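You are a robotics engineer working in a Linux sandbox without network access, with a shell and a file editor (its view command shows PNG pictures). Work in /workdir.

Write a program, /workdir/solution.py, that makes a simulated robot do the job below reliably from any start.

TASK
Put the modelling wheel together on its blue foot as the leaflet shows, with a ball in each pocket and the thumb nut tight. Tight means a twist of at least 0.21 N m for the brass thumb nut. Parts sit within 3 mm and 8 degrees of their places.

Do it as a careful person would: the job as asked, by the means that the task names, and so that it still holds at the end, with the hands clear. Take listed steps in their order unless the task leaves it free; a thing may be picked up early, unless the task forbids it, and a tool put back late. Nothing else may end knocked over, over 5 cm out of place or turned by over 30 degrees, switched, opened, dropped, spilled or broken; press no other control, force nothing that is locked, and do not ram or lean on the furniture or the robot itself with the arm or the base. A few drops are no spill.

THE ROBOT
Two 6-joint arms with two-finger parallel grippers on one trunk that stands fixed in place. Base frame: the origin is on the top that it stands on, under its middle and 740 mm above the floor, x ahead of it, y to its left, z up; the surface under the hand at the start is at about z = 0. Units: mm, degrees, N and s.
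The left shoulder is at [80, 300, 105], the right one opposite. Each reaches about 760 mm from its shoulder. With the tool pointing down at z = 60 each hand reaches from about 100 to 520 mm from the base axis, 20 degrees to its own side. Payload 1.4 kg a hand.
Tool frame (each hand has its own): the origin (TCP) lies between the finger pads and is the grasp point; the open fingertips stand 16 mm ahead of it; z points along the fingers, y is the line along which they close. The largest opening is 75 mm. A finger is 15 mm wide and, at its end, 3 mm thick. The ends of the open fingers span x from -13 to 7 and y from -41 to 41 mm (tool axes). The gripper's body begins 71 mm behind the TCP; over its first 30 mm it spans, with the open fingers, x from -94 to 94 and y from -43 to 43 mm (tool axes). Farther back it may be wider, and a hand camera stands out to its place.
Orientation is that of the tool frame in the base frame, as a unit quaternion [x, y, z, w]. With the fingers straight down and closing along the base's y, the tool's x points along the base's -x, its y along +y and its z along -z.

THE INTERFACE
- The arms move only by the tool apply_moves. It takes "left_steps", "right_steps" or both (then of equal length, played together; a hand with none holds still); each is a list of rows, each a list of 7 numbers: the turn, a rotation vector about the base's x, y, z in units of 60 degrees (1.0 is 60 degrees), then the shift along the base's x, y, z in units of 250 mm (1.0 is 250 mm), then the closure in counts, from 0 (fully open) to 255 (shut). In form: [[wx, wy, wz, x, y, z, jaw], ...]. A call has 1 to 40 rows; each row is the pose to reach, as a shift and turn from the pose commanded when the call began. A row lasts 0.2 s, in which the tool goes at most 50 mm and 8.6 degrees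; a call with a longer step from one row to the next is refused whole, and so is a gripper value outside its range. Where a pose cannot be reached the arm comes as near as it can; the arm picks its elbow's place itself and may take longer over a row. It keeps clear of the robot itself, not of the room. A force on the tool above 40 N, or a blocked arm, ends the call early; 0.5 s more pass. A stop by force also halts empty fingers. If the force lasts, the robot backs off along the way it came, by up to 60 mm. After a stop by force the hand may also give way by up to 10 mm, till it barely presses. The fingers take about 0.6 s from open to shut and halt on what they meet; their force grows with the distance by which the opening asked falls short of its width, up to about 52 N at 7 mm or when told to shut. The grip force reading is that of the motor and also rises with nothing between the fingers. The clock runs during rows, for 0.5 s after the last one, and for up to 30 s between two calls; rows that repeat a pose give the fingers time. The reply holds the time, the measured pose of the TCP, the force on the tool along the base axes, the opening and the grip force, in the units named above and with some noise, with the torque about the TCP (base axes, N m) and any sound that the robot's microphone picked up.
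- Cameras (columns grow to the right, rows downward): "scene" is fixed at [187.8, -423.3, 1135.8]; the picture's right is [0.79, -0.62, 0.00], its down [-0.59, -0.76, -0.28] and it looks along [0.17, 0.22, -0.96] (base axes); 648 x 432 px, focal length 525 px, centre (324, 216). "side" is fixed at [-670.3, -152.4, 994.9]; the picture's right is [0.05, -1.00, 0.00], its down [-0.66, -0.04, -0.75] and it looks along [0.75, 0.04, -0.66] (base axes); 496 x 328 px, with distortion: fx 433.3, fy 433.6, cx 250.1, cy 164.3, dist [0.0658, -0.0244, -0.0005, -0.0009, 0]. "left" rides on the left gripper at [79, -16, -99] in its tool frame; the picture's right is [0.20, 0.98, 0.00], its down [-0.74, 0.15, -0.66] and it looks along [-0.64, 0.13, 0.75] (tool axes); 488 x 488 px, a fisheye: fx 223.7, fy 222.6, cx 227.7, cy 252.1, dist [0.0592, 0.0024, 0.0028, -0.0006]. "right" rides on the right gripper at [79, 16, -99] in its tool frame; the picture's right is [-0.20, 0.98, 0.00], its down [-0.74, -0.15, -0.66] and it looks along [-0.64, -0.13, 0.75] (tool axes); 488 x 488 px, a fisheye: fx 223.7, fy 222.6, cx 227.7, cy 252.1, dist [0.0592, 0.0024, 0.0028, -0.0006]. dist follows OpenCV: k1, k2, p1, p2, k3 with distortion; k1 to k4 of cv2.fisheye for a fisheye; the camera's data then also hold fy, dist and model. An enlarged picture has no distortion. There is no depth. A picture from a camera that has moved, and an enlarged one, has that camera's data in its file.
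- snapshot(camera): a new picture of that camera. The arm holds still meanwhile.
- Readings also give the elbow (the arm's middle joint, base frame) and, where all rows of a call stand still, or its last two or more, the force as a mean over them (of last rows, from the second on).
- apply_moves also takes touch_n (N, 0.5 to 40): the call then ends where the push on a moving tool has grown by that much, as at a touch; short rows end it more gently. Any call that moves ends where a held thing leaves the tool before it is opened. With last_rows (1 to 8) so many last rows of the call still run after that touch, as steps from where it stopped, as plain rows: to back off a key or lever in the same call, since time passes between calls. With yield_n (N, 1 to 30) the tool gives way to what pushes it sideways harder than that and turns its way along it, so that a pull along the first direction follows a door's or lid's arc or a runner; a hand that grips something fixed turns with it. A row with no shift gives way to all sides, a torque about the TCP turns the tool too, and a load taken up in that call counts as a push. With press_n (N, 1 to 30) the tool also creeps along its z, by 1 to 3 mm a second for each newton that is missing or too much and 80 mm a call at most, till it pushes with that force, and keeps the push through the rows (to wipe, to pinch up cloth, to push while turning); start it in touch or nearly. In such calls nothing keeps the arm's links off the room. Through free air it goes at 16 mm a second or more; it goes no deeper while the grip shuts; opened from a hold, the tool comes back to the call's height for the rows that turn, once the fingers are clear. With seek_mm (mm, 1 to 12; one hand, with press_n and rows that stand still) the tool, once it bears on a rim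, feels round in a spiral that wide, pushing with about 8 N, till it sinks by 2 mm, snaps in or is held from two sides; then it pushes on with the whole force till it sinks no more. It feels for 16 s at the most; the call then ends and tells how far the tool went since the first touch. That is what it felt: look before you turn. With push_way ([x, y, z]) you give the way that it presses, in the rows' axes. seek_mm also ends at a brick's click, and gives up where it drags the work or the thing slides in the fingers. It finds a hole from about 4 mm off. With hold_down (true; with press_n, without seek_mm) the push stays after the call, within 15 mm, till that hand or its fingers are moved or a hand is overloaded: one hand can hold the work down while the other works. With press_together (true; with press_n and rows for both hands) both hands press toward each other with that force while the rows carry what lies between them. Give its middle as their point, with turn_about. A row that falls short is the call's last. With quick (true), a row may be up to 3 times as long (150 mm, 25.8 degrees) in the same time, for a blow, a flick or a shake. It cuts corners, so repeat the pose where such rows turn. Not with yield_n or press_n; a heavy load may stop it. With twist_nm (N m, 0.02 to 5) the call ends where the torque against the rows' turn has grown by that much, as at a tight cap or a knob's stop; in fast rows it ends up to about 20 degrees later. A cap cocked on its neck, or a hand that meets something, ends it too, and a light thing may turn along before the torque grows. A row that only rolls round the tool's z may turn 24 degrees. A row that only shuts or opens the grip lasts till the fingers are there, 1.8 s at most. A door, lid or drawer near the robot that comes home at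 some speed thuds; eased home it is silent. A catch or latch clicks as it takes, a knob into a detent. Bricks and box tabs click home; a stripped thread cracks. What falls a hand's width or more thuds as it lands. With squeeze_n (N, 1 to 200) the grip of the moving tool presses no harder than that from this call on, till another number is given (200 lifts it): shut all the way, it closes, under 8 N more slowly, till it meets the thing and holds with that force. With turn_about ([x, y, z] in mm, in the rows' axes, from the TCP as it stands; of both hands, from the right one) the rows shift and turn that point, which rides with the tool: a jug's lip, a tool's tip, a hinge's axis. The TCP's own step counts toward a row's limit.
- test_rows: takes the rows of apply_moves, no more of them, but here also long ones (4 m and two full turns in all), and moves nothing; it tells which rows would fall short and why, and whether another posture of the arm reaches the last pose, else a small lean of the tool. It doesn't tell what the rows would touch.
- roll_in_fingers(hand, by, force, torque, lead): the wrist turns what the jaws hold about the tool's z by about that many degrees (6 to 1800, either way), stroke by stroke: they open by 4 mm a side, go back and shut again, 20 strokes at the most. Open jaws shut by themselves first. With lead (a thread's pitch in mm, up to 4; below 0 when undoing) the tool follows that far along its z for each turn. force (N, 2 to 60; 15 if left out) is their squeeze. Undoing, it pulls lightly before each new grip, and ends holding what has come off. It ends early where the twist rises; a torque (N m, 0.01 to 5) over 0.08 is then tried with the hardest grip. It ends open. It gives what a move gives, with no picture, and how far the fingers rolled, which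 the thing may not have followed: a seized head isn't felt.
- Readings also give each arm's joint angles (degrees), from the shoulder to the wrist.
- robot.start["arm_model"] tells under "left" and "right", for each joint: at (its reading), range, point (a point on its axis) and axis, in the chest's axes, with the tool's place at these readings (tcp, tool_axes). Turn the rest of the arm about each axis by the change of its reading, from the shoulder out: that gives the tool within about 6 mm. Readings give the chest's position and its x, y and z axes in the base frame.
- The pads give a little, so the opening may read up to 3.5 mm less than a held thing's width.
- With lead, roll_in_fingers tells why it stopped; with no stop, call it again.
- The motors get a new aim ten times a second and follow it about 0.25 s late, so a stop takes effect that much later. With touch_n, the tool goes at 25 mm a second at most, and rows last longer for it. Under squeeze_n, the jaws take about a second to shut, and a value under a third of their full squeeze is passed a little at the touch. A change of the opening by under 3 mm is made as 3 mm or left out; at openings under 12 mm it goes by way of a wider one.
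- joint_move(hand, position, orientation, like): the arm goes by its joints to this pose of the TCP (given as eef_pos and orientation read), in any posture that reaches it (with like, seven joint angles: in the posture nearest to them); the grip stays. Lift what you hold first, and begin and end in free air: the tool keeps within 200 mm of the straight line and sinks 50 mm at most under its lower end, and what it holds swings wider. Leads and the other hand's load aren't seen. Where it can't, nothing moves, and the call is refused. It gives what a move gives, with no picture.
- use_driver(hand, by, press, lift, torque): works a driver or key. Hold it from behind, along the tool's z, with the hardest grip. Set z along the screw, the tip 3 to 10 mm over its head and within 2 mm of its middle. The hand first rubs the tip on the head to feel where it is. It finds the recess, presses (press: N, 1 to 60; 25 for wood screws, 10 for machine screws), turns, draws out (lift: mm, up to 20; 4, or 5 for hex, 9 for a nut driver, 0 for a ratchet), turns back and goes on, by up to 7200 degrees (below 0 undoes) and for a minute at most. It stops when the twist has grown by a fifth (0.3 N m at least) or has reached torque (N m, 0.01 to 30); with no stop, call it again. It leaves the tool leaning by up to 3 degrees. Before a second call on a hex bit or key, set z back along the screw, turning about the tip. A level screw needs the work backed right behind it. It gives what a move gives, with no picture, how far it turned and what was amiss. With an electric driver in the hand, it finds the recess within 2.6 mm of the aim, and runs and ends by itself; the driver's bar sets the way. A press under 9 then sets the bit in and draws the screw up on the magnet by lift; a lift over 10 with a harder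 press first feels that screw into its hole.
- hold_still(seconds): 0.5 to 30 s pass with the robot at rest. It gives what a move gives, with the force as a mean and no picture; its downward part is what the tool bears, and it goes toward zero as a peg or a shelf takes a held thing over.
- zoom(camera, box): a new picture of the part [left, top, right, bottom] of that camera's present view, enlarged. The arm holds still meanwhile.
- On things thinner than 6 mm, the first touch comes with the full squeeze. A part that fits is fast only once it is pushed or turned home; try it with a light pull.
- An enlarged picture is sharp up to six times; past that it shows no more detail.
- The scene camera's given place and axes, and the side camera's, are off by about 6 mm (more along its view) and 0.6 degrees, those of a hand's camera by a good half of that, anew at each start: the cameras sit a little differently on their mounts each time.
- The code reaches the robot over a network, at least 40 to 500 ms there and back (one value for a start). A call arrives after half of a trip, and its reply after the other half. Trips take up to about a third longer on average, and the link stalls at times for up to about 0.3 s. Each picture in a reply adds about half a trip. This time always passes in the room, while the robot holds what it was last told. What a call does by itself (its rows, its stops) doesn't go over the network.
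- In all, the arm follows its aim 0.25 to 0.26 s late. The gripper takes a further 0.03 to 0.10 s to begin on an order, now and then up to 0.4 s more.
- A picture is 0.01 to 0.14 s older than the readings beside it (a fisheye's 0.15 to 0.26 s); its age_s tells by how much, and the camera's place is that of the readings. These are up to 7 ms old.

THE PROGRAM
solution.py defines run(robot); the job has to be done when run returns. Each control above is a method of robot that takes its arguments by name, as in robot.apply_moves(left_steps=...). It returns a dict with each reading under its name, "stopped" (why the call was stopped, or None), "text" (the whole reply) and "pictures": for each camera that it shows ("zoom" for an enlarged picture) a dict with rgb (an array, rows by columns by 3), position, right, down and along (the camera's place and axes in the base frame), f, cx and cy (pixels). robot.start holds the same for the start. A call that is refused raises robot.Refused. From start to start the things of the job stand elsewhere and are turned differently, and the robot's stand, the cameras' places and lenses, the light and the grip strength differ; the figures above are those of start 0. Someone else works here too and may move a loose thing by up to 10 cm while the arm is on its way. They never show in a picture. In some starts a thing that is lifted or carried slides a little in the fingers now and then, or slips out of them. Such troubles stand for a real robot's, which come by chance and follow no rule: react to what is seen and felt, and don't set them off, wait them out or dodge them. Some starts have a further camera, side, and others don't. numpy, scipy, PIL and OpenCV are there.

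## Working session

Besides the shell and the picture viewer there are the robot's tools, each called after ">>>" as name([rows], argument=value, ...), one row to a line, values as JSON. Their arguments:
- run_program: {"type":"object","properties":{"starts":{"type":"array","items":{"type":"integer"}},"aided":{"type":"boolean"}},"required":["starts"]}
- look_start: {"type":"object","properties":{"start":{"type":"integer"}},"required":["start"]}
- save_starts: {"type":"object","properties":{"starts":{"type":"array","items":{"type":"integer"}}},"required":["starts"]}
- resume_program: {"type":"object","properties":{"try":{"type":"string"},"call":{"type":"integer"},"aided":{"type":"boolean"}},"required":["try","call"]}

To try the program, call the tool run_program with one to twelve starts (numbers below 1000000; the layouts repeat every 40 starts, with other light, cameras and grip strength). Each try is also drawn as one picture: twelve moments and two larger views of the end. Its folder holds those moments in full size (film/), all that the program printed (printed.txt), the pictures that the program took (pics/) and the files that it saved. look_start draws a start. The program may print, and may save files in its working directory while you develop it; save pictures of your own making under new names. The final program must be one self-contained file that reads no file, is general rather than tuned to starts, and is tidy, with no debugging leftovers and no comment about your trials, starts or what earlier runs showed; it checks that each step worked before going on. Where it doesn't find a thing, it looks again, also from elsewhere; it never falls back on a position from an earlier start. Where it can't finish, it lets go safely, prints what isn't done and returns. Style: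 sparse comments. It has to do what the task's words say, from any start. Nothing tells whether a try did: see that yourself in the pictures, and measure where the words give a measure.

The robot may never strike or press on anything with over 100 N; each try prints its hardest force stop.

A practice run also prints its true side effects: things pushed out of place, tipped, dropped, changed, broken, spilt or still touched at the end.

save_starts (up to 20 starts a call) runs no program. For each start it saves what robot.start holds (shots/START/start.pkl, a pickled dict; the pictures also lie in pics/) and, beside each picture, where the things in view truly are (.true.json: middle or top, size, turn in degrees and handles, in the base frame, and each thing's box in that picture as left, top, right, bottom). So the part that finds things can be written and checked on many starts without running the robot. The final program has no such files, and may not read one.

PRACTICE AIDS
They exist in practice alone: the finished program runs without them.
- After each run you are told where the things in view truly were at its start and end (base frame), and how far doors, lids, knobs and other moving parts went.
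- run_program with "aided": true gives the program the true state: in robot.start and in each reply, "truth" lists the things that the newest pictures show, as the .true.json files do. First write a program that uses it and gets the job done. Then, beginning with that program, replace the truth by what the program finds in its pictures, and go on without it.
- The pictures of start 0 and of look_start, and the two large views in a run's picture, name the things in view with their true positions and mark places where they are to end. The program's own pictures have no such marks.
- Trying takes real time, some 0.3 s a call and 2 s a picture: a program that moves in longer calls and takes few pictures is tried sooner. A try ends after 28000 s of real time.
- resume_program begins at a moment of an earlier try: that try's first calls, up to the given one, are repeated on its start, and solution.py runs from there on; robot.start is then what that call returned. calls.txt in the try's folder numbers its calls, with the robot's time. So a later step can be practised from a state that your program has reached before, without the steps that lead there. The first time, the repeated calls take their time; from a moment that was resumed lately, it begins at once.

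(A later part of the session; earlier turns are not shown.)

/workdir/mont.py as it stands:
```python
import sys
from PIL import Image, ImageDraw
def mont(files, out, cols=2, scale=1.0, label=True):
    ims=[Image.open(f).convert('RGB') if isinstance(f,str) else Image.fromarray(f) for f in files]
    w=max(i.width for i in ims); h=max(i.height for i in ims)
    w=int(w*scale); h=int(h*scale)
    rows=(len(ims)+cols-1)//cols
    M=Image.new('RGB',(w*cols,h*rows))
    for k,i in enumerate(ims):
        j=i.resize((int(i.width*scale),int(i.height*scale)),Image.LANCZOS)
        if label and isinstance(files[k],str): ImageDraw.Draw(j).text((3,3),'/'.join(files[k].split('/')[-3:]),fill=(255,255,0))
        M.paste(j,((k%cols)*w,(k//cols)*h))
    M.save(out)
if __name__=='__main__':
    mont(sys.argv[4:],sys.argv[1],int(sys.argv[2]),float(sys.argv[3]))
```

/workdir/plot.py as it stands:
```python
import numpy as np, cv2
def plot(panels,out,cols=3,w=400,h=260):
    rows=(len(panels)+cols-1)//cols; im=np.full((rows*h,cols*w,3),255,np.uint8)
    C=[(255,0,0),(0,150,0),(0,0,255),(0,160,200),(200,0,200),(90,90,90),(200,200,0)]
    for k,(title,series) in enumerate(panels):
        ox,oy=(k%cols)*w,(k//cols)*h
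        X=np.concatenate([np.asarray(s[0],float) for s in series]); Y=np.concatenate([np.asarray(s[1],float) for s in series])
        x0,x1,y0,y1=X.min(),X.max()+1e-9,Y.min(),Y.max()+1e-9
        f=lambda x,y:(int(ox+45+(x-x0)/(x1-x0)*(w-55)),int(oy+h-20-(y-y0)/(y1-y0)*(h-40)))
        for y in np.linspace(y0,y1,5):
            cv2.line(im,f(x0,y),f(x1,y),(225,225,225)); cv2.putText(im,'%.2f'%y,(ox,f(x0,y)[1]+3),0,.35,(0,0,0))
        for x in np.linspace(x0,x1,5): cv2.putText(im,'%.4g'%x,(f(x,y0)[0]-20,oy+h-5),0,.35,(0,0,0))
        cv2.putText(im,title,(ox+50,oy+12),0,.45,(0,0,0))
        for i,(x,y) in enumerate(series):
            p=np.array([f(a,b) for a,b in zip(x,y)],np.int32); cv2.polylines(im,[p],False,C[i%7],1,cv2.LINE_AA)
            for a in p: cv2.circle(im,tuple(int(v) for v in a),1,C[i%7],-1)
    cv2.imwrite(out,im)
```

>>> run_program(starts=[40,80,83,87,52,86,95,97,85,99,91,82], aided=true)

```text
start 40: the program ran to its end; ended at 648 s after 383 calls; force stops 0; side effects: none; picture: runs/029_start40/film.png
truly, at the start (base frame, mm): brass ball cage middle [304.0, 71.0, 24.0], turned -45.0 degrees; steel ball middle [340.0, -77.0, 10.0], turned 160.0 degrees; steel ball middle [169.0, -83.0, 10.0], turned 144.0 degrees; steel ball middle [486.0, -21.0, 10.0], turned -29.0 degrees; steel ball middle [398.0, 5.0, 10.0], turned -108.0 degrees; steel ball middle [88.0, 131.0, 10.0], turned -120.0 degrees; steel ball middle [141.0, 205.0, 10.0], turned 101.0 degrees; aluminium turning plate middle [575.0, -229.0, 12.0], turned -78.0 degrees; steel collar middle [199.0, 195.0, 13.0], turned -134.0 degrees; round plywood top middle [689.0, -452.0, 48.0], turned 169.0 degrees; brass thumb nut middle [107.0, -114.0, 6.0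], turned -71.0 degrees; iron wheel foot middle [361.0, -177.0, 44.0], turned -45.0 degrees; bearing board middle [244.0, 64.0, 13.0], turned -45.0 degrees; leaflet middle [560.0, 92.0, 133.0], turned -43.0 degrees
truly, at the end (base frame, mm): brass ball cage middle [361.0, -177.0, 32.0], turned -96.0 degrees; steel ball middle [404.0, -182.0, 32.0], turned 78.0 degrees; steel ball middle [343.0, -137.0, 32.0], turned 112.0 degrees; steel ball middle [379.0, -218.0, 32.0], turned -18.0 degrees; steel ball middle [387.0, -142.0, 32.0], turned -153.0 degrees; steel ball middle [334.0, -213.0, 32.0], turned 121.0 degrees; steel ball middle [317.0, -172.0, 32.0], turned 134.0 degrees; aluminium turning plate middle [361.0, -177.0, 54.0], turned -75.0 degrees; steel collar middle [361.0, -177.0, 70.0], turned 102.0 degrees; round plywood top middle [362.0, -176.0, 97.0], turned -160.0 degrees; brass thumb nut middle [361.0, -177.0, 81.0], turned -144.0 degrees; iron wheel foot middle [361.0, -177.0, 44.0], turned -45.0 degrees
The wheel is assembled and the nut is tight.
 real 904 cpu 108

start 80: the program ran to its end; ended at 648 s after 290 calls; force stops 0; side effects: none; picture: runs/029_start80/film.png
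truly, at the start (base frame, mm): brass ball cage middle [304.0, 71.0, 24.0], turned -45.0 degrees; steel ball middle [340.0, -77.0, 10.0], turned 160.0 degrees; steel ball middle [169.0, -83.0, 10.0], turned 144.0 degrees; steel ball middle [486.0, -21.0, 10.0], turned -29.0 degrees; steel ball middle [398.0, 5.0, 10.0], turned -108.0 degrees; steel ball middle [88.0, 131.0, 10.0], turned -120.0 degrees; steel ball middle [141.0, 205.0, 10.0], turned 101.0 degrees; aluminium turning plate middle [575.0, -229.0, 12.0], turned -78.0 degrees; steel collar middle [199.0, 195.0, 13.0], turned -134.0 degrees; round plywood top middle [689.0, -452.0, 48.0], turned 169.0 degrees; brass thumb nut middle [107.0, -114.0, 6.0], turned -71.0 degrees; iron wheel foot middle [361.0, -177.0, 44.0], turned -45.0 degrees; bearing board middle [244.0, 64.0, 13.0], turned -45.0 degrees; leaflet middle [560.0, 92.0, 133.0], turned -43.0 degrees
truly, at the end (base frame, mm): brass ball cage middle [361.0, -177.0, 32.0], turned -90.0 degrees; steel ball middle [405.0, -177.0, 32.0], turned 63.0 degrees; steel ball middle [339.0, -139.0, 32.0], turned 114.0 degrees; steel ball middle [382.0, -215.0, 32.0], turned -34.0 degrees; steel ball middle [383.0, -139.0, 32.0], turned 151.0 degrees; steel ball middle [339.0, -215.0, 32.0], turned 132.0 degrees; steel ball middle [317.0, -177.0, 32.0], turned 132.0 degrees; aluminium turning plate middle [361.0, -177.0, 54.0], turned -62.0 degrees; steel collar middle [199.0, 195.0, 13.0], turned -134.0 degrees; round plywood top middle [689.0, -452.0, 48.0], turned 169.0 degrees; brass thumb nut middle [107.0, -114.0, 6.0], turned -71.0 degrees
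Not done: collar, nut, top (the scene camera does not see the place).
208:the collar is not where it was; 233:the collar was missed; 250:the collar was missed; 257:no free way for the left arm; 260:the scene camera does not see the ; 263:the scene camera does not see the ; 266:the scene camera does not see the ; 269:the scene camera does not see the ; 272:the scene camera does not see the ; 275:the scene camera does not see the ; 278:the scene camera does not see th real 838 cpu 208

start 83: the program ran to its end; ended at 769 s after 403 calls; force stops 0; side effects: none; picture: runs/029_start83/film.png
truly, at the start (base frame, mm): brass ball cage middle [339.0, 35.0, 24.0], turned -45.0 degrees; steel ball middle [273.0, 102.0, 24.0], turned -40.0 degrees; steel ball middle [185.0, 155.0, 10.0], turned -121.0 degrees; steel ball middle [571.0, -69.0, 10.0], turned 127.0 degrees; steel ball middle [95.0, 31.0, 10.0], turned 36.0 degrees; steel ball middle [398.0, -67.0, 10.0], turned 55.0 degrees; steel ball middle [169.0, -121.0, 10.0], turned -96.0 degrees; aluminium turning plate middle [484.0, -360.0, 12.0], turned 140.0 degrees; steel collar middle [466.0, -107.0, 5.0], turned 159.0 degrees; round plywood top middle [776.0, -403.0, 48.0], turned -141.0 degrees; brass thumb nut middle [260.0, 185.0, 14.0], turned 41.0 degrees; iron wheel foot middle [396.0, -212.0, 44.0], turned -45.0 degrees; bearing board middle [279.0, 28.0, 13.0], turned -45.0 degrees; leaflet middle [627.0, 78.0, 133.0], turned -40.0 degrees
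truly, at the end (base frame, mm): brass ball cage middle [396.0, -212.0, 32.0], turned -78.0 degrees; steel ball middle [368.0, -179.0, 32.0], turned -43.0 degrees; steel ball middle [354.0, -220.0, 32.0], turned 147.0 degrees; steel ball middle [411.0, -170.0, 32.0], turned 124.0 degrees; steel ball middle [383.0, -253.0, 32.0], turned 3.0 degrees; steel ball middle [440.0, -203.0, 32.0], turned 42.0 degrees; steel ball middle [425.0, -245.0, 32.0], turned 173.0 degrees; aluminium turning plate middle [396.0, -212.0, 54.0], turned 166.0 degrees; steel collar middle [396.0, -212.0, 70.0], turned 119.0 degrees; round plywood top middle [396.0, -213.0, 97.0], turned -114.0 degrees; brass thumb nut middle [396.0, -212.0, 81.0], turned -22.0 degrees
The wheel is assembled and the nut is tight.
 real 963 cpu 122

start 87: the program ran to its end; ended at 839 s after 480 calls; force stops 0; side effects: none; picture: runs/029_start87/film.png
truly, at the start (base frame, mm): brass ball cage middle [415.0, 135.0, 24.0], turned -90.0 degrees; steel ball middle [469.0, 231.0, 24.0], turned 114.0 degrees; steel ball middle [195.0, 102.0, 10.0], turned -27.0 degrees; steel ball middle [255.0, 312.0, 10.0], turned 58.0 degrees; steel ball middle [487.0, 43.0, 10.0], turned -133.0 degrees; steel ball middle [227.0, 44.0, 10.0], turned 166.0 degrees; steel ball middle [322.0, -220.0, 10.0], turned -169.0 degrees; aluminium turning plate middle [246.0, -421.0, 12.0], turned 50.0 degrees; steel collar middle [313.0, 317.0, 5.0], turned 171.0 degrees; round plywood top middle [566.0, -392.0, 48.0], turned 160.0 degrees; brass thumb nut middle [239.0, 240.0, 14.0], turned 96.0 degrees; bearing board middle [368.0, 172.0, 13.0], turned -90.0 degrees; iron wheel foot middle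 [280.0, -80.0, 44.0], turned -90.0 degrees; leaflet middle [644.0, -35.0, 133.0], turned -84.0 degrees
truly, at the end (base frame, mm): brass ball cage middle [281.0, -80.0, 32.0], turned -96.0 degrees; steel ball middle [263.0, -40.0, 32.0], turned -31.0 degrees; steel ball middle [255.0, -115.0, 32.0], turned -2.0 degrees; steel ball middle [298.0, -120.0, 32.0], turned 175.0 degrees; steel ball middle [307.0, -45.0, 32.0], turned 150.0 degrees; steel ball middle [324.0, -85.0, 32.0], turned -155.0 degrees; aluminium turning plate middle [280.0, -80.0, 54.0], turned 114.0 degrees; steel collar middle [280.0, -80.0, 70.0], turned -4.0 degrees; round plywood top middle [281.0, -80.0, 97.0], turned -147.0 degrees; brass thumb nut middle [280.0, -80.0, 81.0], turned -148.0 degrees; bearing board middle [367.0, 171.0, 13.0], turned -90.0 degrees
The wheel is assembled and the nut is tight.
 real 1020 cpu 135

start 52: the program ran to its end; ended at 850 s after 375 calls; force stops 0; side effects: none; picture: runs/029_start52/film.png
truly, at the start (base frame, mm): brass ball cage middle [269.0, 106.0, 24.0], turned -45.0 degrees; steel ball middle [218.0, -16.0, 24.0], turned -16.0 degrees; steel ball middle [23.0, 100.0, 10.0], turned -8.0 degrees; steel ball middle [151.0, 227.0, 10.0], turned -179.0 degrees; steel ball middle [44.0, 170.0, 10.0], turned -47.0 degrees; steel ball middle [137.0, -81.0, 10.0], turned -134.0 degrees; steel ball middle [523.0, -44.0, 10.0], turned 169.0 degrees; aluminium turning plate middle [440.0, -330.0, 12.0], turned 44.0 degrees; steel collar middle [491.0, 26.0, 5.0], turned 41.0 degrees; round plywood top middle [759.0, -300.0, 48.0], turned -3.0 degrees; brass thumb nut middle [405.0, -42.0, 6.0], turned -131.0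 degrees; iron wheel foot middle [325.0, -141.0, 44.0], turned -45.0 degrees; bearing board middle [209.0, 99.0, 13.0], turned -45.0 degrees; leaflet middle [535.0, 175.0, 133.0], turned -43.0 degrees
truly, at the end (base frame, mm): brass ball cage middle [326.0, -141.0, 32.0], turned -94.0 degrees; steel ball middle [351.0, -106.0, 32.0], turned -37.0 degrees; steel ball middle [344.0, -181.0, 32.0], turned -114.0 degrees; steel ball middle [300.0, -178.0, 32.0], turned 114.0 degrees; steel ball middle [283.0, -138.0, 32.0], turned 170.0 degrees; steel ball middle [370.0, -145.0, 32.0], turned 93.0 degrees; steel ball middle [307.0, -102.0, 32.0], turned 92.0 degrees; aluminium turning plate middle [325.0, -141.0, 54.0], turned 62.0 degrees; steel collar middle [325.0, -141.0, 70.0], turned 19.0 degrees; round plywood top middle [326.0, -140.0, 97.0], turned 42.0 degrees; brass thumb nut middle [325.0, -141.0, 81.0], turned -153.0 degrees; bearing board middle [209.0, 99.0, 13.0], turned -45.0 degrees
The wheel is assembled and the nut is tight.
155:there is no way to take the ball; 344:the top is not where it was real 1015 cpu 127

start 86: the program ran to its end; ended at 777 s after 474 calls; force stops 0; side effects: none; picture: runs/029_start86/film.png
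truly, at the start (base frame, mm): brass ball cage middle [415.0, 35.0, 24.0], turned -90.0 degrees; steel ball middle [212.0, 103.0, 10.0], turned -55.0 degrees; steel ball middle [495.0, -90.0, 10.0], turned 172.0 degrees; steel ball middle [214.0, -3.0, 10.0], turned -132.0 degrees; steel ball middle [437.0, 183.0, 24.0], turned 14.0 degrees; steel ball middle [435.0, -180.0, 10.0], turned 123.0 degrees; steel ball middle [279.0, 309.0, 10.0], turned -41.0 degrees; aluminium turning plate middle [235.0, -376.0, 12.0], turned 105.0 degrees; steel collar middle [314.0, 256.0, 5.0], turned 104.0 degrees; round plywood top middle [514.0, -505.0, 48.0], turned -46.0 degrees; brass thumb nut middle [159.0, -55.0, 6.0], turned 71.0 degrees; iron wheel foot middle [280.0, -180.0, 44.0], turned -90.0 degrees; bearing board middle [368.0, 72.0, 13.0], turned -90.0 degrees; leaflet middle [651.0, -91.0, 133.0], turned -90.0 degrees
truly, at the end (base frame, mm): brass ball cage middle [280.0, -180.0, 32.0], turned -109.0 degrees; steel ball middle [288.0, -223.0, 32.0], turned -109.0 degrees; steel ball middle [272.0, -137.0, 32.0], turned 99.0 degrees; steel ball middle [322.0, -194.0, 32.0], turned 161.0 degrees; steel ball middle [238.0, -165.0, 32.0], turned -43.0 degrees; steel ball middle [313.0, -151.0, 32.0], turned 23.0 degrees; steel ball middle [247.0, -208.0, 32.0], turned -161.0 degrees; aluminium turning plate middle [280.0, -180.0, 54.0], turned 137.0 degrees; steel collar middle [280.0, -180.0, 70.0], turned 53.0 degrees; round plywood top middle [280.0, -180.0, 97.0], turned 12.0 degrees; brass thumb nut middle [280.0, -180.0, 81.0], turned 16.0 degrees; lid middle [260.0, 880.0, 106.0], turned -90.0 degrees; clay slip tub middle [260.0, 880.0, 54.0], turned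 -90.0 degrees
The wheel is assembled and the nut is tight.
300:the collar does not slide onto the real 994 cpu 120

start 95: the program ran to its end; ended at 735 s after 411 calls; force stops 0; side effects: none; picture: runs/029_start95/film.png
truly, at the start (base frame, mm): brass ball cage middle [433.0, 202.0, 16.0], turned -32.0 degrees; steel ball middle [344.0, -63.0, 10.0], turned -28.0 degrees; steel ball middle [461.0, 41.0, 24.0], turned 3.0 degrees; steel ball middle [462.0, -32.0, 24.0], turned -156.0 degrees; steel ball middle [285.0, 221.0, 10.0], turned 38.0 degrees; steel ball middle [498.0, -37.0, 10.0], turned -91.0 degrees; steel ball middle [229.0, -4.0, 10.0], turned 7.0 degrees; aluminium turning plate middle [243.0, -407.0, 12.0], turned -78.0 degrees; steel collar middle [455.0, -177.0, 5.0], turned 23.0 degrees; round plywood top middle [416.0, -642.0, 48.0], turned -115.0 degrees; brass thumb nut middle [158.0, 50.0, 6.0], turned 90.0 degrees; iron wheel foot middle [280.0, -180.0, 44.0], turned -90.0 degrees; bearing board middle [368.0, 72.0, 13.0], turned -90.0 degrees; leaflet middle [638.0, -167.0, 133.0], turned -88.0 degrees
truly, at the end (base frame, mm): brass ball cage middle [280.0, -180.0, 32.0], turned -157.0 degrees; steel ball middle [324.0, -185.0, 32.0], turned -106.0 degrees; steel ball middle [254.0, -215.0, 32.0], turned -71.0 degrees; steel ball middle [297.0, -221.0, 32.0], turned -158.0 degrees; steel ball middle [236.0, -174.0, 32.0], turned -36.0 degrees; steel ball middle [263.0, -139.0, 32.0], turned -100.0 degrees; steel ball middle [306.0, -145.0, 32.0], turned 38.0 degrees; aluminium turning plate middle [280.0, -180.0, 54.0], turned -29.0 degrees; steel collar middle [280.0, -180.0, 70.0], turned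 11.0 degrees; round plywood top middle [281.0, -179.0, 97.0], turned -46.0 degrees; brass thumb nut middle [280.0, -180.0, 81.0], turned 14.0 degrees; lid middle [260.0, 880.0, 106.0], turned -90.0 degrees; clay slip tub middle [260.0, 880.0, 54.0], turned -90.0 degrees
The wheel is assembled and the nut is tight.
35:the cage is not where it was real 956 cpu 132

start 97: the program ran to its end; ended at 642 s after 388 calls; force stops 0; side effects: none; picture: runs/029_start97/film.png
truly, at the start (base frame, mm): brass ball cage middle [344.0, 163.0, 22.0], turned -125.0 degrees; steel ball middle [217.0, 186.0, 10.0], turned 172.0 degrees; steel ball middle [320.0, 33.0, 24.0], turned 57.0 degrees; steel ball middle [463.0, -112.0, 10.0], turned -167.0 degrees; steel ball middle [550.0, -89.0, 10.0], turned -3.0 degrees; steel ball middle [300.0, -114.0, 10.0], turned 61.0 degrees; steel ball middle [411.0, -122.0, 10.0], turned -49.0 degrees; aluminium turning plate middle [503.0, -402.0, 12.0], turned 54.0 degrees; steel collar middle [253.0, 91.0, 19.0], turned 65.0 degrees; round plywood top middle [824.0, -384.0, 48.0], turned -166.0 degrees; brass thumb nut middle [200.0, -150.0, 6.0], turned 152.0 degrees; iron wheel foot middle [396.0, -212.0, 44.0], turned -45.0 degrees; bearing board middle [285.0, 44.0, 13.0], turned -46.0 degrees; leaflet middle [715.0, 13.0, 133.0], turned -44.0 degrees
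truly, at the end (base frame, mm): brass ball cage middle [396.0, -212.0, 32.0], turned -171.0 degrees; steel ball middle [362.0, -239.0, 32.0], turned 139.0 degrees; steel ball middle [356.0, -196.0, 32.0], turned 4.0 degrees; steel ball middle [437.0, -227.0, 32.0], turned 161.0 degrees; steel ball middle [403.0, -256.0, 32.0], turned -13.0 degrees; steel ball middle [390.0, -168.0, 32.0], turned 116.0 degrees; steel ball middle [431.0, -184.0, 32.0], turned -110.0 degrees; aluminium turning plate middle [396.0, -212.0, 54.0], turned 75.0 degrees; steel collar middle [396.0, -212.0, 70.0], turned 39.0 degrees; round plywood top middle [396.0, -212.0, 97.0], turned -128.0 degrees; brass thumb nut middle [396.0, -212.0, 81.0], turned 102.0 degrees; iron wheel foot middle [396.0, -212.0, 44.0], turned -45.0 degrees
The wheel is assembled and the nut is tight.
 real 864 cpu 98

start 85: the program ran to its end; ended at 671 s after 381 calls; force stops 0; side effects: none; picture: runs/029_start85/film.png
truly, at the start (base frame, mm): brass ball cage middle [369.0, -96.0, 24.0], turned 51.0 degrees; steel ball middle [270.0, -21.0, 24.0], turned -145.0 degrees; steel ball middle [431.0, -230.0, 10.0], turned -10.0 degrees; steel ball middle [288.0, 40.0, 24.0], turned 148.0 degrees; steel ball middle [238.0, 56.0, 24.0], turned -148.0 degrees; steel ball middle [144.0, 12.0, 10.0], turned -2.0 degrees; steel ball middle [53.0, -77.0, 10.0], turned -160.0 degrees; aluminium turning plate middle [546.0, -274.0, 12.0], turned 138.0 degrees; steel collar middle [311.0, -211.0, 5.0], turned 8.0 degrees; round plywood top middle [604.0, -542.0, 48.0], turned 80.0 degrees; brass thumb nut middle [315.0, 4.0, 20.0], turned -150.0 degrees; iron wheel foot middle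 [361.0, -318.0, 44.0], turned -45.0 degrees; bearing board middle [244.0, -78.0, 13.0], turned -45.0 degrees; leaflet middle [673.0, -130.0, 133.0], turned -47.0 degrees
truly, at the end (base frame, mm): brass ball cage middle [360.0, -319.0, 32.0], turned 11.0 degrees; steel ball middle [393.0, -290.0, 32.0], turned -154.0 degrees; steel ball middle [402.0, -334.0, 32.0], turned -21.0 degrees; steel ball middle [368.0, -362.0, 32.0], turned 79.0 degrees; steel ball middle [327.0, -347.0, 32.0], turned 119.0 degrees; steel ball middle [319.0, -304.0, 32.0], turned -142.0 degrees; steel ball middle [352.0, -275.0, 32.0], turned -159.0 degrees; aluminium turning plate middle [361.0, -318.0, 54.0], turned 128.0 degrees; steel collar middle [361.0, -318.0, 70.0], turned 31.0 degrees; round plywood top middle [361.0, -319.0, 97.0], turned 101.0 degrees; brass thumb nut middle [361.0, -318.0, 81.0], turned 140.0 degrees
The wheel is assembled and the nut is tight.
229:there is no way to take the nut real 930 cpu 111

start 99: the program ran to its end; ended at 813 s after 399 calls; force stops 0; side effects: none; picture: runs/029_start99/film.png
truly, at the start (base frame, mm): brass ball cage middle [304.0, 71.0, 24.0], turned -45.0 degrees; steel ball middle [273.0, -25.0, 24.0], turned -70.0 degrees; steel ball middle [119.0, 96.0, 24.0], turned -110.0 degrees; steel ball middle [414.0, -35.0, 10.0], turned -138.0 degrees; steel ball middle [356.0, -3.0, 10.0], turned 65.0 degrees; steel ball middle [535.0, -132.0, 10.0], turned 172.0 degrees; steel ball middle [235.0, -120.0, 10.0], turned -76.0 degrees; aluminium turning plate middle [420.0, -457.0, 12.0], turned -18.0 degrees; steel collar middle [457.0, 11.0, 5.0], turned 179.0 degrees; round plywood top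 middle [761.0, -189.0, 48.0], turned -43.0 degrees; brass thumb nut middle [239.0, 266.0, 6.0], turned 153.0 degrees; iron wheel foot middle [361.0, -177.0, 44.0], turned -45.0 degrees; bearing board middle [244.0, 64.0, 13.0], turned -45.0 degrees; leaflet middle [598.0, 119.0, 133.0], turned -44.0 degrees
truly, at the end (base frame, mm): brass ball cage middle [361.0, -176.0, 32.0], turned -97.0 degrees; steel ball middle [344.0, -135.0, 32.0], turned -70.0 degrees; steel ball middle [387.0, -142.0, 32.0], turned -133.0 degrees; steel ball middle [378.0, -217.0, 32.0], turned 105.0 degrees; steel ball middle [334.0, -212.0, 32.0], turned 127.0 degrees; steel ball middle [405.0, -182.0, 32.0], turned -101.0 degrees; aluminium turning plate middle [361.0, -177.0, 54.0], turned 13.0 degrees; steel collar middle [361.0, -177.0, 70.0], turned 138.0 degrees; round plywood top middle [361.0, -176.0, 97.0], turned -26.0 degrees; brass thumb nut middle [361.0, -177.0, 81.0], turned 76.0 degrees; bearing board middle [244.0, 64.0, 13.0], turned -45.0 degrees; iron wheel foot middle [361.0, -177.0, 44.0], turned -45.0 degrees
The wheel is assembled and the nut is tight.
378:the foot is not where it was real 974 cpu 100

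start 91: the program ran to its end; ended at 637 s after 366 calls; force stops 0; side effects: none; picture: runs/029_start91/film.png
truly, at the start (base frame, mm): brass ball cage middle [328.0, 46.0, 24.0], turned -44.0 degrees; steel ball middle [136.0, -66.0, 10.0], turned 73.0 degrees; steel ball middle [219.0, -157.0, 10.0], turned 72.0 degrees; steel ball middle [296.0, -47.0, 24.0], turned -143.0 degrees; steel ball middle [384.0, -62.0, 10.0], turned -76.0 degrees; steel ball middle [191.0, 115.0, 24.0], turned -83.0 degrees; steel ball middle [175.0, 66.0, 24.0], turned -145.0 degrees; aluminium turning plate middle [543.0, -324.0, 12.0], turned 130.0 degrees; steel collar middle [288.0, 144.0, 19.0], turned -108.0 degrees; round plywood top middle [712.0, -490.0, 48.0], turned 115.0 degrees; brass thumb nut middle [464.0, 5.0, 6.0], turned -158.0 degrees; iron wheel foot middle [396.0, -212.0, 44.0], turned -45.0 degrees; bearing board middle [268.0, 38.0, 13.0], turned -44.0 degrees; leaflet middle [601.0, 78.0, 133.0], turned -49.0 degrees
truly, at the end (base frame, mm): brass ball cage middle [396.0, -213.0, 32.0], turned -82.0 degrees; steel ball middle [369.0, -177.0, 32.0], turned 31.0 degrees; steel ball middle [413.0, -172.0, 32.0], turned 139.0 degrees; steel ball middle [423.0, -247.0, 32.0], turned -146.0 degrees; steel ball middle [440.0, -207.0, 32.0], turned -121.0 degrees; steel ball middle [352.0, -219.0, 32.0], turned 170.0 degrees; steel ball middle [379.0, -254.0, 32.0], turned 127.0 degrees; aluminium turning plate middle [396.0, -212.0, 54.0], turned 129.0 degrees; steel collar middle [396.0, -212.0, 70.0], turned -177.0 degrees; round plywood top middle [396.0, -212.0, 97.0], turned 145.0 degrees; brass thumb nut middle [396.0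, -212.0, 81.0], turned 160.0 degrees; iron wheel foot middle [396.0, -212.0, 44.0], turned -45.0 degrees
The wheel is assembled and the nut is tight.
 real 838 cpu 92

start 82: the program ran to its end; ended at 718 s after 374 calls; force stops 0; side effects: none; picture: runs/029_start82/film.png
truly, at the start (base frame, mm): brass ball cage middle [304.0, 71.0, 24.0], turned -45.0 degrees; steel ball middle [443.0, -28.0, 10.0], turned 158.0 degrees; steel ball middle [408.0, -86.0, 10.0], turned -33.0 degrees; steel ball middle [272.0, -95.0, 10.0], turned 78.0 degrees; steel ball middle [161.0, -88.0, 10.0], turned -85.0 degrees; steel ball middle [501.0, -3.0, 10.0], turned 87.0 degrees; steel ball middle [168.0, 182.0, 10.0], turned -156.0 degrees; aluminium turning plate middle [476.0, -317.0, 12.0], turned -130.0 degrees; steel collar middle [151.0, 18.0, 19.0], turned -43.0 degrees; round plywood top middle [781.0, -324.0, 48.0], turned -2.0 degrees; brass thumb nut middle [509.0, -121.0, 6.0], turned 24.0 degrees; iron wheel foot middle [361.0, -177.0, 44.0], turned -45.0 degrees; bearing board middle [244.0, 64.0, 13.0], turned -45.0 degrees; leaflet middle [544.0, 139.0, 133.0], turned -45.0 degrees
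truly, at the end (base frame, mm): brass ball cage middle [361.0, -176.0, 32.0], turned -81.0 degrees; steel ball middle [388.0, -210.0, 32.0], turned 97.0 degrees; steel ball middle [405.0, -170.0, 32.0], turned -149.0 degrees; steel ball middle [377.0, -136.0, 32.0], turned 88.0 degrees; steel ball middle [334.0, -142.0, 32.0], turned -84.0 degrees; steel ball middle [345.0, -217.0, 32.0], turned 45.0 degrees; steel ball middle [318.0, -183.0, 32.0], turned 129.0 degrees; aluminium turning plate middle [361.0, -176.0, 54.0], turned -129.0 degrees; steel collar middle [361.0, -177.0, 70.0], turned -121.0 degrees; round plywood top middle [361.0, -177.0, 97.0], turned 8.0 degrees; brass thumb nut middle [361.0, -177.0, 81.0], turned -2.0 degrees; iron wheel foot middle [361.0, -177.0, 44.0], turned -45.0 degrees
The wheel is assembled and the nut is tight.
 real 871 cpu 91
```

```bash
cd /workdir && grep -n "collar" runs/029_start80/log.txt | head -30 | cut -c1-220; echo; awk -F'[][]' '$2>=200 && $2<=264' runs/029_start80/log.txt | cut -c1-200 | head -120
```

```text
23:[21] note scene collar q 0.63 seen 1.0 shift [0. 0. 0.] tilt 25.38 mark [202.1 208.7   5.9] local [-0. -0.  0.] 25.38
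228:[188] CHECKPOINT collar
229:[188] PLAN collar [200.7 206.    6.7] right 1.67 (3.5, 8) 44 [ 77.4  35.5  -6.4 -61.2   0.8 -33. ] cpu 3.83
232:[191] note right collar q 0.66 seen 1.0 shift [ 5.8 -8.9  4.1] tilt 91.56 mark [206.5 197.1  10.8] local [-0.  0.  0.] 91.56
233:[191] PLAN collar [206.5 197.1  10.8] left 19.28 (3.5, np.int64(-96)) 44 [-36.5  -2.7  42.5 -35.5  -0.1   7.6] cpu 7.46
248:[205] PLAN collar [204.  196.6  10.8] left 25.25 (3.5, np.int64(-96)) 44 [-40.8  -6.   45.1 -38.6   0.2   2.6] cpu 7.19
251:[208] WEAK collar 0.44 0.41 1.0
252:[208] TROUBLE the collar is not where it was
258:[214] spindle scene collar q 0.39 b 0.12 seen 1.0 off [-0.  -4.8  7.5] tilt 0.19
259:[219] note scene collar q 0.69 seen 1.0 shift [0. 0. 0.] tilt 90.92 mark [273.6 -59.   14. ] local [-0. -0.  0.] 90.92
260:[219] PLAN collar [273.6 -59.   14. ] right 10.66 (3.5, 84) 44 [ 33.9  17.2  19.7 -34.8  -7.2  74.7] cpu 9.84
262:[221] WEAK collar 0.63 0.69 1.0
263:[221] note right collar q 0.69 seen 1.0 shift [-2.2  8.7 -0.6] tilt 71.8 mark [271.5 -50.3  13.4] local [0. 0. 0.] 71.8
264:[221] PLAN collar [271.5 -50.3  13.4] right 14.48 (3.5, 72) 44 [ 36.1  -3.4  46.9 -69.3  -6.2  69.5] cpu 7.47
266:[223] WEAK collar 0.63 0.69 1.0
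267:[223] note right collar q 0.69 seen 1.0 shift [ -4.3 -14.1  -0.3] tilt 64.46 mark [267.2 -64.4  13.1] local [0. 0. 0.] 64.46
268:[223] PLAN collar [267.2 -64.4  13.1] right 7.32 (3.5, 60) 44 [ 33.7   6.1  32.4 -48.   -7.6  69.1] cpu 10.48
270:[225] WEAK collar 0.69 0.73 1.0
271:[225] note right collar q 0.73 seen 1.0 shift [6.1 4.1 0.2] tilt 70.04 mark [273.4 -60.3  13.2] local [0. 0. 0.] 70.04
272:[225] PLAN collar [273.4 -60.3  13.2] right 7.7 (3.5, 66) 44 [ 33.8   6.6  32.3 -49.4  -7.2  70.6] cpu 11.16
274:[227] note right collar q 0.68 seen 1.0 shift [-5.4 -4.6 -0.2] tilt 70.19 mark [268.  -64.9  13.1] local [0. 0. 0.] 70.19
276:[229] WEAK collar 0.61 0.68 1.0
277:[229] note right collar q 0.68 seen 1.0 shift [ 4.9  4.2 -0.3] tilt 66.24 mark [272.8 -60.7  12.8] local [-0.  0.  0.] 66.24
282:[233] TROUBLE the collar was missed
288:[239] note scene collar q 0.72 seen 1.0 shift [0.3 1.4 1.2] tilt 90.95 mark [273.1 -59.3  14. ] local [ 0.  0. -0.] 90.95
289:[240] spindle scene collar q 0.41 b 0.05 seen 1.0 off [ 2.3 -9.2 -0.4] tilt 0.03
290:[240] PLAN collar [273.1 -59.3  14. ] right 12.47 (3.5, 84) 44 [ 33.9  17.1  19.8 -34.8  -7.3  74.7] cpu 9.05
292:[242] note right collar q 0.67 seen 1.0 shift [ 7.1  6.5 -0.8] tilt 71.78 mark [280.2 -52.8  13.2] local [-0. -0.  0.] 71.78
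293:[242] PLAN collar [280.2 -52.8  13.2] right 9.85 (3.5, 66) 44 [ 34.7  19.6  15.3 -31.7  -5.9  76.1] cpu 10.92
295:[244] note right collar q 0.69 seen 1.0 shift [-4.6 -3.4  0. ] tilt 71.23 mark [275.6 -56.2  13.2] local [-0. -0.  0.] 71.23

[200]    . l 21 [-96. -94. -37.] 99  p [257.  -33.4 143.5] F [-0.1  1.3 -0.4] tz 0.0 w 46.0 g 0.0 t 424.1 
[201] note left foot q 0.9 seen 1.0 shift [-0.1 -1.2  2.4] tilt 0.54 mark [ 361.9 -170.2    0. ] local [ 0.  -0.3  0.3] 0.05
[202]    . l 17 [  4.1 256.3  42.9] 99  p [262.1 224.2 185.9] F [ 0.1 -0.3  0.8] tz -0.01 w 46.0 g 0.1 t 429.3 
[203] note left foot q 0.84 seen 0.91 shift [ 1.9  0.5 -1.3] tilt 0.08 mark [ 361.7 -170.2    0. ] local [ 0.4  0.8 -0.3] 0.05
[204]    . l 13 [-117.6 -197.5  -34.8] 99  p [143.5  25.7 151.5] F [ 0.1  1.7 -1.9] tz 0.02 w 46.0 g 0.0 t 433.8 
[205] note left foot q 0.9 seen 1.0 shift [-1.   1.   0.6] tilt 0.14 mark [ 361.6 -170.2    0. ] local [-0.4  0.2  0. ] 0.04
[205] calib left [17.   2.1 -0.5] [ 0.1 -0.7  0.5  0.3 -0.   0.1  3.7  0.2  0.9  0.   0.   0.1  0.3  1.7 -0. ] [-0.4  0.3  0.3] [-0.1 -0.   0.7] mount [-2.5  2.1 -2.6]
[205] PLAN collar [204.  196.6  10.8] left 25.25 (3.5, np.int64(-96)) 44 [-40.8  -6.   45.1 -38.6   0.2   2.6] cpu 7.19
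[206]    . r 7 [-70.6   0.6   0.5] 105  p [  25.5 -495.7  158.4] F [-0.1 -0.4  0.2] tz 0.0 w 44.5 g 0.1 t 444.2 
[207]    . l 17 [ 50.1 162.1 -81.5] 99  p [193.2 187.7  69.7] F [ 1.8 -0.5  0.4] tz -0.06 w 46.0 g 0.3 t 448.6 
[208] WEAK collar 0.44 0.41 1.0
[208] TROUBLE the collar is not where it was
[209]    . l 7 [ 0.1  0.5 44.5] 99  p [193.9 187.8 113.1] F [-0.5 -0.6 -2. ] tz -0.04 w 46.0 g 0.0 t 452.7 
[210]    . l 34 [-99.2 309.2  44.9] 99  p [ 94.1 497.  159.5] F [0.4 0.8 0.4] tz 0.0 w 46.0 g 0.1 t 461.4 
[211] note scene board q 1.0 seen 1.0 shift [-0.5 -0.3  0.2] tilt 0.02 mark [243.8  69.8   0. ] local [-0.1 -0.   0. ] 0.01
[212] note scene foot q 0.92 seen 1.0 shift [ 0.1  0.1 -0.2] tilt 0.11 mark [ 361.6 -170.4    0. ] local [ 0.  0. -0.] 0.03
[213] note scene top q 0.96 seen 1.0 shift [-0.7 -0.3  1.3] tilt 0.06 mark [ 689.6 -444.7   -0.1] local [-0.2 -0.   0.3] 0.05
[214] spindle scene collar q 0.39 b 0.12 seen 1.0 off [-0.  -4.8  7.5] tilt 0.19
[219] note scene collar q 0.69 seen 1.0 shift [0. 0. 0.] tilt 90.92 mark [273.6 -59.   14. ] local [-0. -0.  0.] 90.92
[219] PLAN collar [273.6 -59.   14. ] right 10.66 (3.5, 84) 44 [ 33.9  17.2  19.7 -34.8  -7.2  74.7] cpu 9.84
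[220]    . r 25 [256.6 420.6 -83.2] 105  p [282.3 -76.7  75.7] F [-0.4  0.2  0.5] tz 0.03 w 44.5 g 0.0 t 487.9 
[221] WEAK collar 0.63 0.69 1.0
[221] note right collar q 0.69 seen 1.0 shift [-2.2  8.7 -0.6] tilt 71.8 mark [271.5 -50.3  13.4] local [0. 0. 0.] 71.8
[221] PLAN collar [271.5 -50.3  13.4] right 14.48 (3.5, 72) 44 [ 36.1  -3.4  46.9 -69.3  -6.2  69.5] cpu 7.47
[222]    . r 9 [-4.7  8.1  0.3] 105  p [276.5 -68.1  75.1] F [0.6 0.6 0.8] tz 0.02 w 44.5 g 0.0 t 499.6 
[223] WEAK collar 0.63 0.69 1.0
[223] note right collar q 0.69 seen 1.0 shift [ -4.3 -14.1  -0.3] tilt 64.46 mark [267.2 -64.4  13.1] local [0. 0. 0.] 64.46
[223] PLAN collar [267.2 -64.4  13.1] right 7.32 (3.5, 60) 44 [ 33.7   6.1  32.4 -48.   -7.6  69.1] cpu 10.48
[224]    . r 7 [ -1.7 -13.3   4. ] 105  p [277.1 -80.9  79.4] F [-0.4 -0.3 -0.2] tz 0.03 w 44.5 g 0.1 t 514.0 
[225] WEAK collar 0.69 0.73 1.0
[225] note right collar q 0.73 seen 1.0 shift [6.1 4.1 0.2] tilt 70.04 mark [273.4 -60.3  13.2] local [0. 0. 0.] 70.04
[225] PLAN collar [273.4 -60.3  13.2] right 7.7 (3.5, 66) 44 [ 33.8   6.6  32.3 -49.4  -7.2  70.6] cpu 11.16
[226]    . r 5 [ 3.8  3.2 -1.5] 105  p [278.9 -78.6  77.6] F [-0.2 -0.7  0.1] tz 0.01 w 44.5 g 0.1 t 528.8 
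[227] note right collar q 0.68 seen 1.0 shift [-5.4 -4.6 -0.2] tilt 70.19 mark [268.  -64.9  13.1] local [0. 0. 0.] 70.19
[228]    . r 4 [ -3.4  -3.5 -29.3] 105  p [275.6 -81.   49.4] F [ 0.5 -0.7  1.7] tz -0.02 w 44.5 g 0.1 t 531.9 
[229] WEAK collar 0.61 0.68 1.0
[229] note right collar q 0.68 seen 1.0 shift [ 4.9  4.2 -0.3] tilt 66.24 mark [272.8 -60.7  12.8] local [-0.  0.  0.] 66.24
[230]    . r 2 [ 4.1  3.7 -0.5] 105  p [279.4 -77.3  47.8] F [-0.4 -1.1 -0.2] tz -0.02 w 44.5 g 0.1 t 534.6 
[231]    . r 5 [  0.2   0.  -19.7] 105 {'touch_n': 10} p [279.4 -77.2  29.1] F [ 0.3 -1.2  1.1] tz -0.02 w 44.5 g 0.1 t 536.4 
[232]    . r 3 [0. 0. 0.] 255 {'squeeze_n': 200} p [280.7 -77.3  28.6] F [-1.1  0.1  0.2] tz -0.03 w 0.0 g 37.7 t 538.1 
[233]    . r 2 [0. 0. 0.] 105  p [280.6 -77.1  28.7] F [-0.6 -0.1  1. ] tz 0.02 w 43.7 g 0.1 t 539.6 
[233] TROUBLE the collar was missed
[234]    . r 13 [ 0.3 -0.2 90.9] 105  p [280.5 -76.9 118.1] F [-1.2 -0.4 -0.6] tz 0.03 w 43.7 g 0.0 t 543.0 
[235]    . r 23 [-255.2 -420.1   39.9] 105  p [  25.8 -498.5  159.3] F [ 0.2 -1.   0.7] tz -0.01 w 43.7 g 0.1 t 548.6 
[236] note scene board q 1.0 seen 1.0 shift [-0.1 -0.1  0.2] tilt 0.02 mark [243.4  69.6   0. ] local [-0. -0.  0.] 0.01
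[237] note scene foot q 0.93 seen 1.0 shift [ 0.   0.1 -0.2] tilt 0.09 mark [ 361.3 -170.5   -0. ] local [ 0.  0. -0.] 0.03
[238] note scene top q 0.96 seen 1.0 shift [-0.7  0.1  1.2] tilt 0.08 mark [ 689.5 -444.7   -0. ] local [-0.2  0.   0.3] 0.05
[239] note scene collar q 0.72 seen 1.0 shift [0.3 1.4 1.2] tilt 90.95 mark [273.1 -59.3  14. ] local [ 0.  0. -0.] 90.95
[240] spindle scene collar q 0.41 b 0.05 seen 1.0 off [ 2.3 -9.2 -0.4] tilt 0.03
[240] PLAN collar [273.1 -59.3  14. ] right 12.47 (3.5, 84) 44 [ 33.9  17.1  19.8 -34.8  -7.3  74.7] cpu 9.05
[241]    . r 25 [255.9 423.1 -84.2] 105  p [281.1 -76.2  75.8] F [ 0.  -0.2  0.3] tz 0.0 w 43.7 g 0.0 t 568.3 
[242] note right collar q 0.67 seen 1.0 shift [ 7.1  6.5 -0.8] tilt 71.78 mark [280.2 -52.8  13.2] local [-0. -0.  0.] 71.78
[242] PLAN collar [280.2 -52.8  13.2] right 9.85 (3.5, 66) 44 [ 34.7  19.6  15.3 -31.7  -5.9  76.1] cpu 10.92
[243]    . r 5 [8.  7.3 3. ] 105  p [288.6 -66.6  78.7] F [-0.3  0.7 -0.7] tz 0.0 w 43.7 g 0.2 t 582.7 
[244] note right collar q 0.69 seen 1.0 shift [-4.6 -3.4  0. ] tilt 71.23 mark [275.6 -56.2  13.2] local [-0. -0.  0.] 71.23
[245]    . r 4 [ -4.2  -5.5 -29.1] 105  p [284.6 -72.4  50.6] F [-0.2 -0.2 -0.1] tz 0.0 w 43.7 g 0.0 t 585.8 
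[246] note right collar q 0.71 seen 1.0 shift [-2.6 -3.8 -0.1] tilt 67.51 mark [273.  -59.9  13.1] local [-0.  0.  0.] 67.51
[247]    . r 2 [-3.6 -2.9 -0.3] 105  p [281.3 -75.7  48.8] F [ 1.4  0.4 -0.4] tz 0.02 w 43.7 g 0.1 t 588.0 
[248]    . r 5 [ -0.4   0.4 -19.4] 105 {'touch_n': 10} p [280.5 -75.9  29.8] F [ 0.4 -0.3  0.4] tz 0.0 w 43.7 g 0.1 t 589.9 
[249]    . r 3 [0. 0. 0.] 255 {'squeeze_n': 200} p [281.2 -75.3  29.3] F [-0.7 -0.6 -0.2] tz 0.01 w 0.0 g 39.5 t 591.9 
[250]    . r 2 [0. 0. 0.] 105  p [281.2 -75.5  29.2] F [ 0.2 -0.7  0.1] tz 0.01 w 43.7 g 0.0 t 593.4 
[250] TROUBLE the collar was missed
[251]    . r 12 [ 0.2 -0.2 87. ] 105  p [281.7 -74.9 114.9] F [0.  0.6 0. ] tz 0.0 w 43.7 g 0.0 t 596.6 
[252]    . r 23 [-256.4 -422.1   43.1] 105  p [  25.9 -498.1  159.3] F [-0.4  0.3  0.7] tz 0.0 w 43.7 g 0.0 t 602.2 
[253] note scene board q 1.0 seen 1.0 shift [-0.  -0.1  0.1] tilt 0.02 mark [243.3  69.6   0. ] local [-0. -0.  0.] 0.0
[254] note scene foot q 0.91 seen 1.0 shift [ 0.1  0.1 -0.3] tilt 0.1 mark [ 361.3 -170.5   -0. ] local [ 0.  0. -0.] 0.02
[255] note scene top q 0.97 seen 1.0 shift [-0.7  0.1  1.1] tilt 0.09 mark [ 689.4 -444.7   -0. ] local [-0.1 -0.   0.3] 0.05
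[256] note scene collar q 0.76 seen 1.0 shift [2.  2.6 1. ] tilt 90.96 mark [274.9 -57.4  14.1] local [ 0.  0. -0.] 90.96
[257] spindle scene collar q 0.41 b 0.07 seen 1.0 off [ -0.2 -10.5   7.6] tilt 0.26
[257] PLAN collar [274.9 -57.4  14.1] left 13.66 (3.5, 96) 44 [-60.   41.1 -20.2 -30.5  -0.5 -16.1] cpu 9.06
[257] TROUBLE no free way for the left arm
[258] note scene board q 1.0 seen 1.0 shift [-0.  -0.   0.1] tilt 0.02 mark [243.3  69.6   0. ] local [-0. -0.  0.] 0.01
[259] note scene foot q 0.93 seen 1.0 shift [ 0.1  0.1 -0.3] tilt 0.09 mark [ 361.2 -170.5   -0. ] local [ 0.  -0.  -0.1] 0.02
[260] note scene top q 0.97 seen 1.0 shift [-0.6  0.1  1. ] tilt 0.09 mark [ 689.4 -444.7   -0. ] local [-0.1 -0.   0.2] 0.05
[260] TROUBLE the scene camera does not see the place
[261] note scene board q 1.0 seen 1.0 shift [-0.  -0.1  0.1] tilt 0.03 mark [243.3  69.6  -0. ] local [-0. -0.  0.] 0.01
[262] note scene foot q 0.94 seen 1.0 shift [ 0.   0.  -0.2] tilt 0.05 mark [ 361.2 -170.4   -0. ] local [ 0. -0. -0.] 0.01
[263] note scene top q 0.98 seen 1.0 shift [-0.7  0.1  1.1] tilt 0.1 mark [ 689.3 -444.6   -0. ] local [-0.1  0.   0.2] 0.04
[263] TROUBLE the scene camera does not see the place
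[264] note scene board q 1.0 seen 1.0 shift [-0.  -0.   0.1] tilt 0.04 mark [243.2  69.6  -0. ] local [-0. -0.  0.] 0.01
```

```bash
cd /workdir && ls runs/029_start80/v*collar* | head -20; python mont.py tmp/m.png 3 0.7 $(ls runs/029_start80/v0021*collar* runs/029_start80/v0191* runs/029_start80/v0208* runs/029_start80/v0219* runs/029_start80/v0221*_collar* runs/029_start80/v0229*_collar*)
```

```text
runs/029_start80/v0021_018_collar.jpg
runs/029_start80/v0191_073_collar.jpg
runs/029_start80/v0219_085_collar.jpg
runs/029_start80/v0221_087_collar.jpg
runs/029_start80/v0223_089_collar.jpg
runs/029_start80/v0225_091_collar.jpg
runs/029_start80/v0227_092_collar.jpg
runs/029_start80/v0229_094_collar.jpg
runs/029_start80/v0239_098_collar.jpg
runs/029_start80/v0242_100_collar.jpg
runs/029_start80/v0244_101_collar.jpg
runs/029_start80/v0246_102_collar.jpg
runs/029_start80/v0256_106_collar.jpg
```

View /workdir/tmp/m.png

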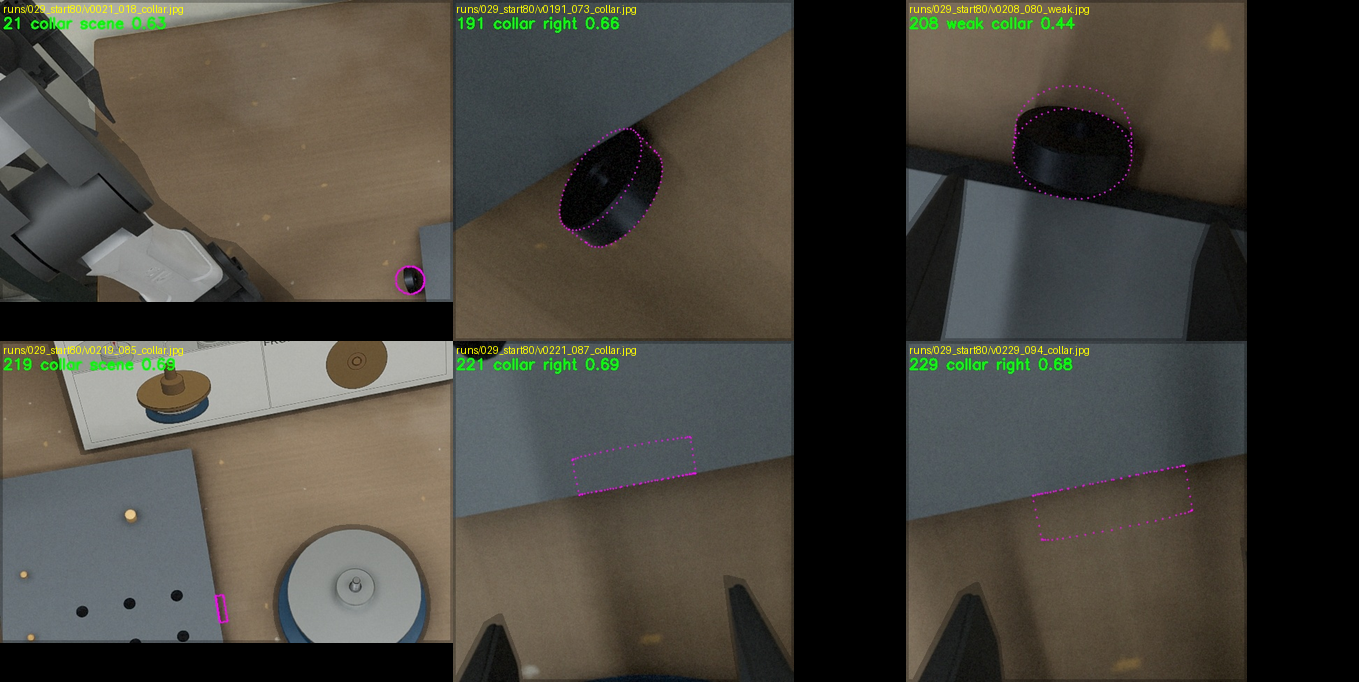

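```bash
cd /workdir && cat dev.py && ls exp && ls runs | tr '\n' ' ' && du -sh runs
```

```text
import sys,glob,pickle,time
sys.path.insert(0,'/workdir')
for _f in sorted(glob.glob('/workdir/src/*.py')): exec(compile(open(_f).read(),_f,'exec'))
from mont import mont
from plot import plot
from scipy.optimize import least_squares
np.set_printoptions(precision=2,suppress=True,linewidth=200)
def mkview(e):
    p=e['pic']; cov=[apply(inv(camera_mount(e['cam'])),h) for h in hand_hulls(e['read'][e['cam']+'_opening'])] if e['cam'] in HANDS else ()
    return View(p['rgb'],p['f'],(p['cx'],p['cy']),camera_pose(p),cov)
def draw(v,S,T,im=None,g=.7,col=(255,0,255)):
    if im is None: im=(255*(v.rgb/255.)**g*(.75+.25*v.free[...,None])).astype(np.uint8)
    for u in model_edges(v,S,T)[1]: cv2.circle(im,tuple(int(round(a)) for a in np.clip(u,-999,9999)),1,col,-1)
    return im
def truepose(t):
    n=t['name'].split()[-1]; c=np.array(t['centre'],float)
    if n=='ball': return pose(c-[0,0,10])
    return pose(c-[0,0,t['size'][2]/2],turn('z',t['yaw']))
def views(run):
    pics=sorted(glob.glob(f'/workdir/runs/{run}/pics/*_zoom.png'),key=lambda f:int(f.split('/')[-1].split('_')[0])); out=[]
    with open(f'/workdir/runs/{run}/views.pkl','rb') as f:
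        while True:
            try: e=pickle.load(f)
            except EOFError: return out
            if e['index']<len(pics): e['file']=pics[e['index']]; e['run']=run; out.append(e)
def getview(e): return View(cv2.imread(e['file'])[...,::-1].copy(),e['f'],e['centre'],e['C'],e['covers'])
def quaternion(T):
    w = rotvec(T)
    return [float(v) for v in np.append(unit(w) * np.sin(norm(w) / 2), np.cos(norm(w) / 2))]
an1.py
an2.py
an20.py
an21.py
an22.py
an23.py
an3.py
an4.py
an5.py
an6.py
an7.py
an8.py
an9.py
at1.py
b1.py
b2.py
ck.py
common.py
debug.py
e1.py
e10.py
e11.py
e12.py
e2.py
e3.py
e4.py
e5.py
e6.py
e7.py
e8.py
e9.py
full.py
nb.py
p1.py
p2.py
p5.py
p6.py
p7.py
p8.py
p9.py
pk1.py
pk2.py
pk3.py
pk4.py
pk5.py
vis0.py
002_start0 003_start0 004_start6 004_start7 004_start9 005_start7 006_start0 006_start1 006_start11 006_start12 006_start13 006_start15 006_start17 006_start18 006_start3 006_start5 006_start9 007_start4 007_start6 007_start9 008_start9 009_start9 010_start1 010_start8 010_start9 011_start8 012_start8 013_start8 014_start0 014_start1 014_start5 014_start8 014_start9 015_start17 016_start17 017_start17 018_start12 018_start15 018_start16 018_start17 018_start18 018_start3 018_start7 018_start8 019_start3 020_start12 021_start12 023_start1 023_start10 023_start11 023_start12 023_start16 023_start18 023_start2 023_start4 023_start43 023_start49 023_start6 023_start7 024_start6 025_start6 026_start10 026_start13 026_start16 026_start19 026_start3 026_start40 026_start45 026_start46 026_start48 026_start54 026_start55 026_start57 027_start3 028_start3 029_start40 029_start52 029_start80 029_start82 029_start83 029_start85 029_start86 029_start87 029_start91 029_start95 029_start97 029_start99 4.7G	runs
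```

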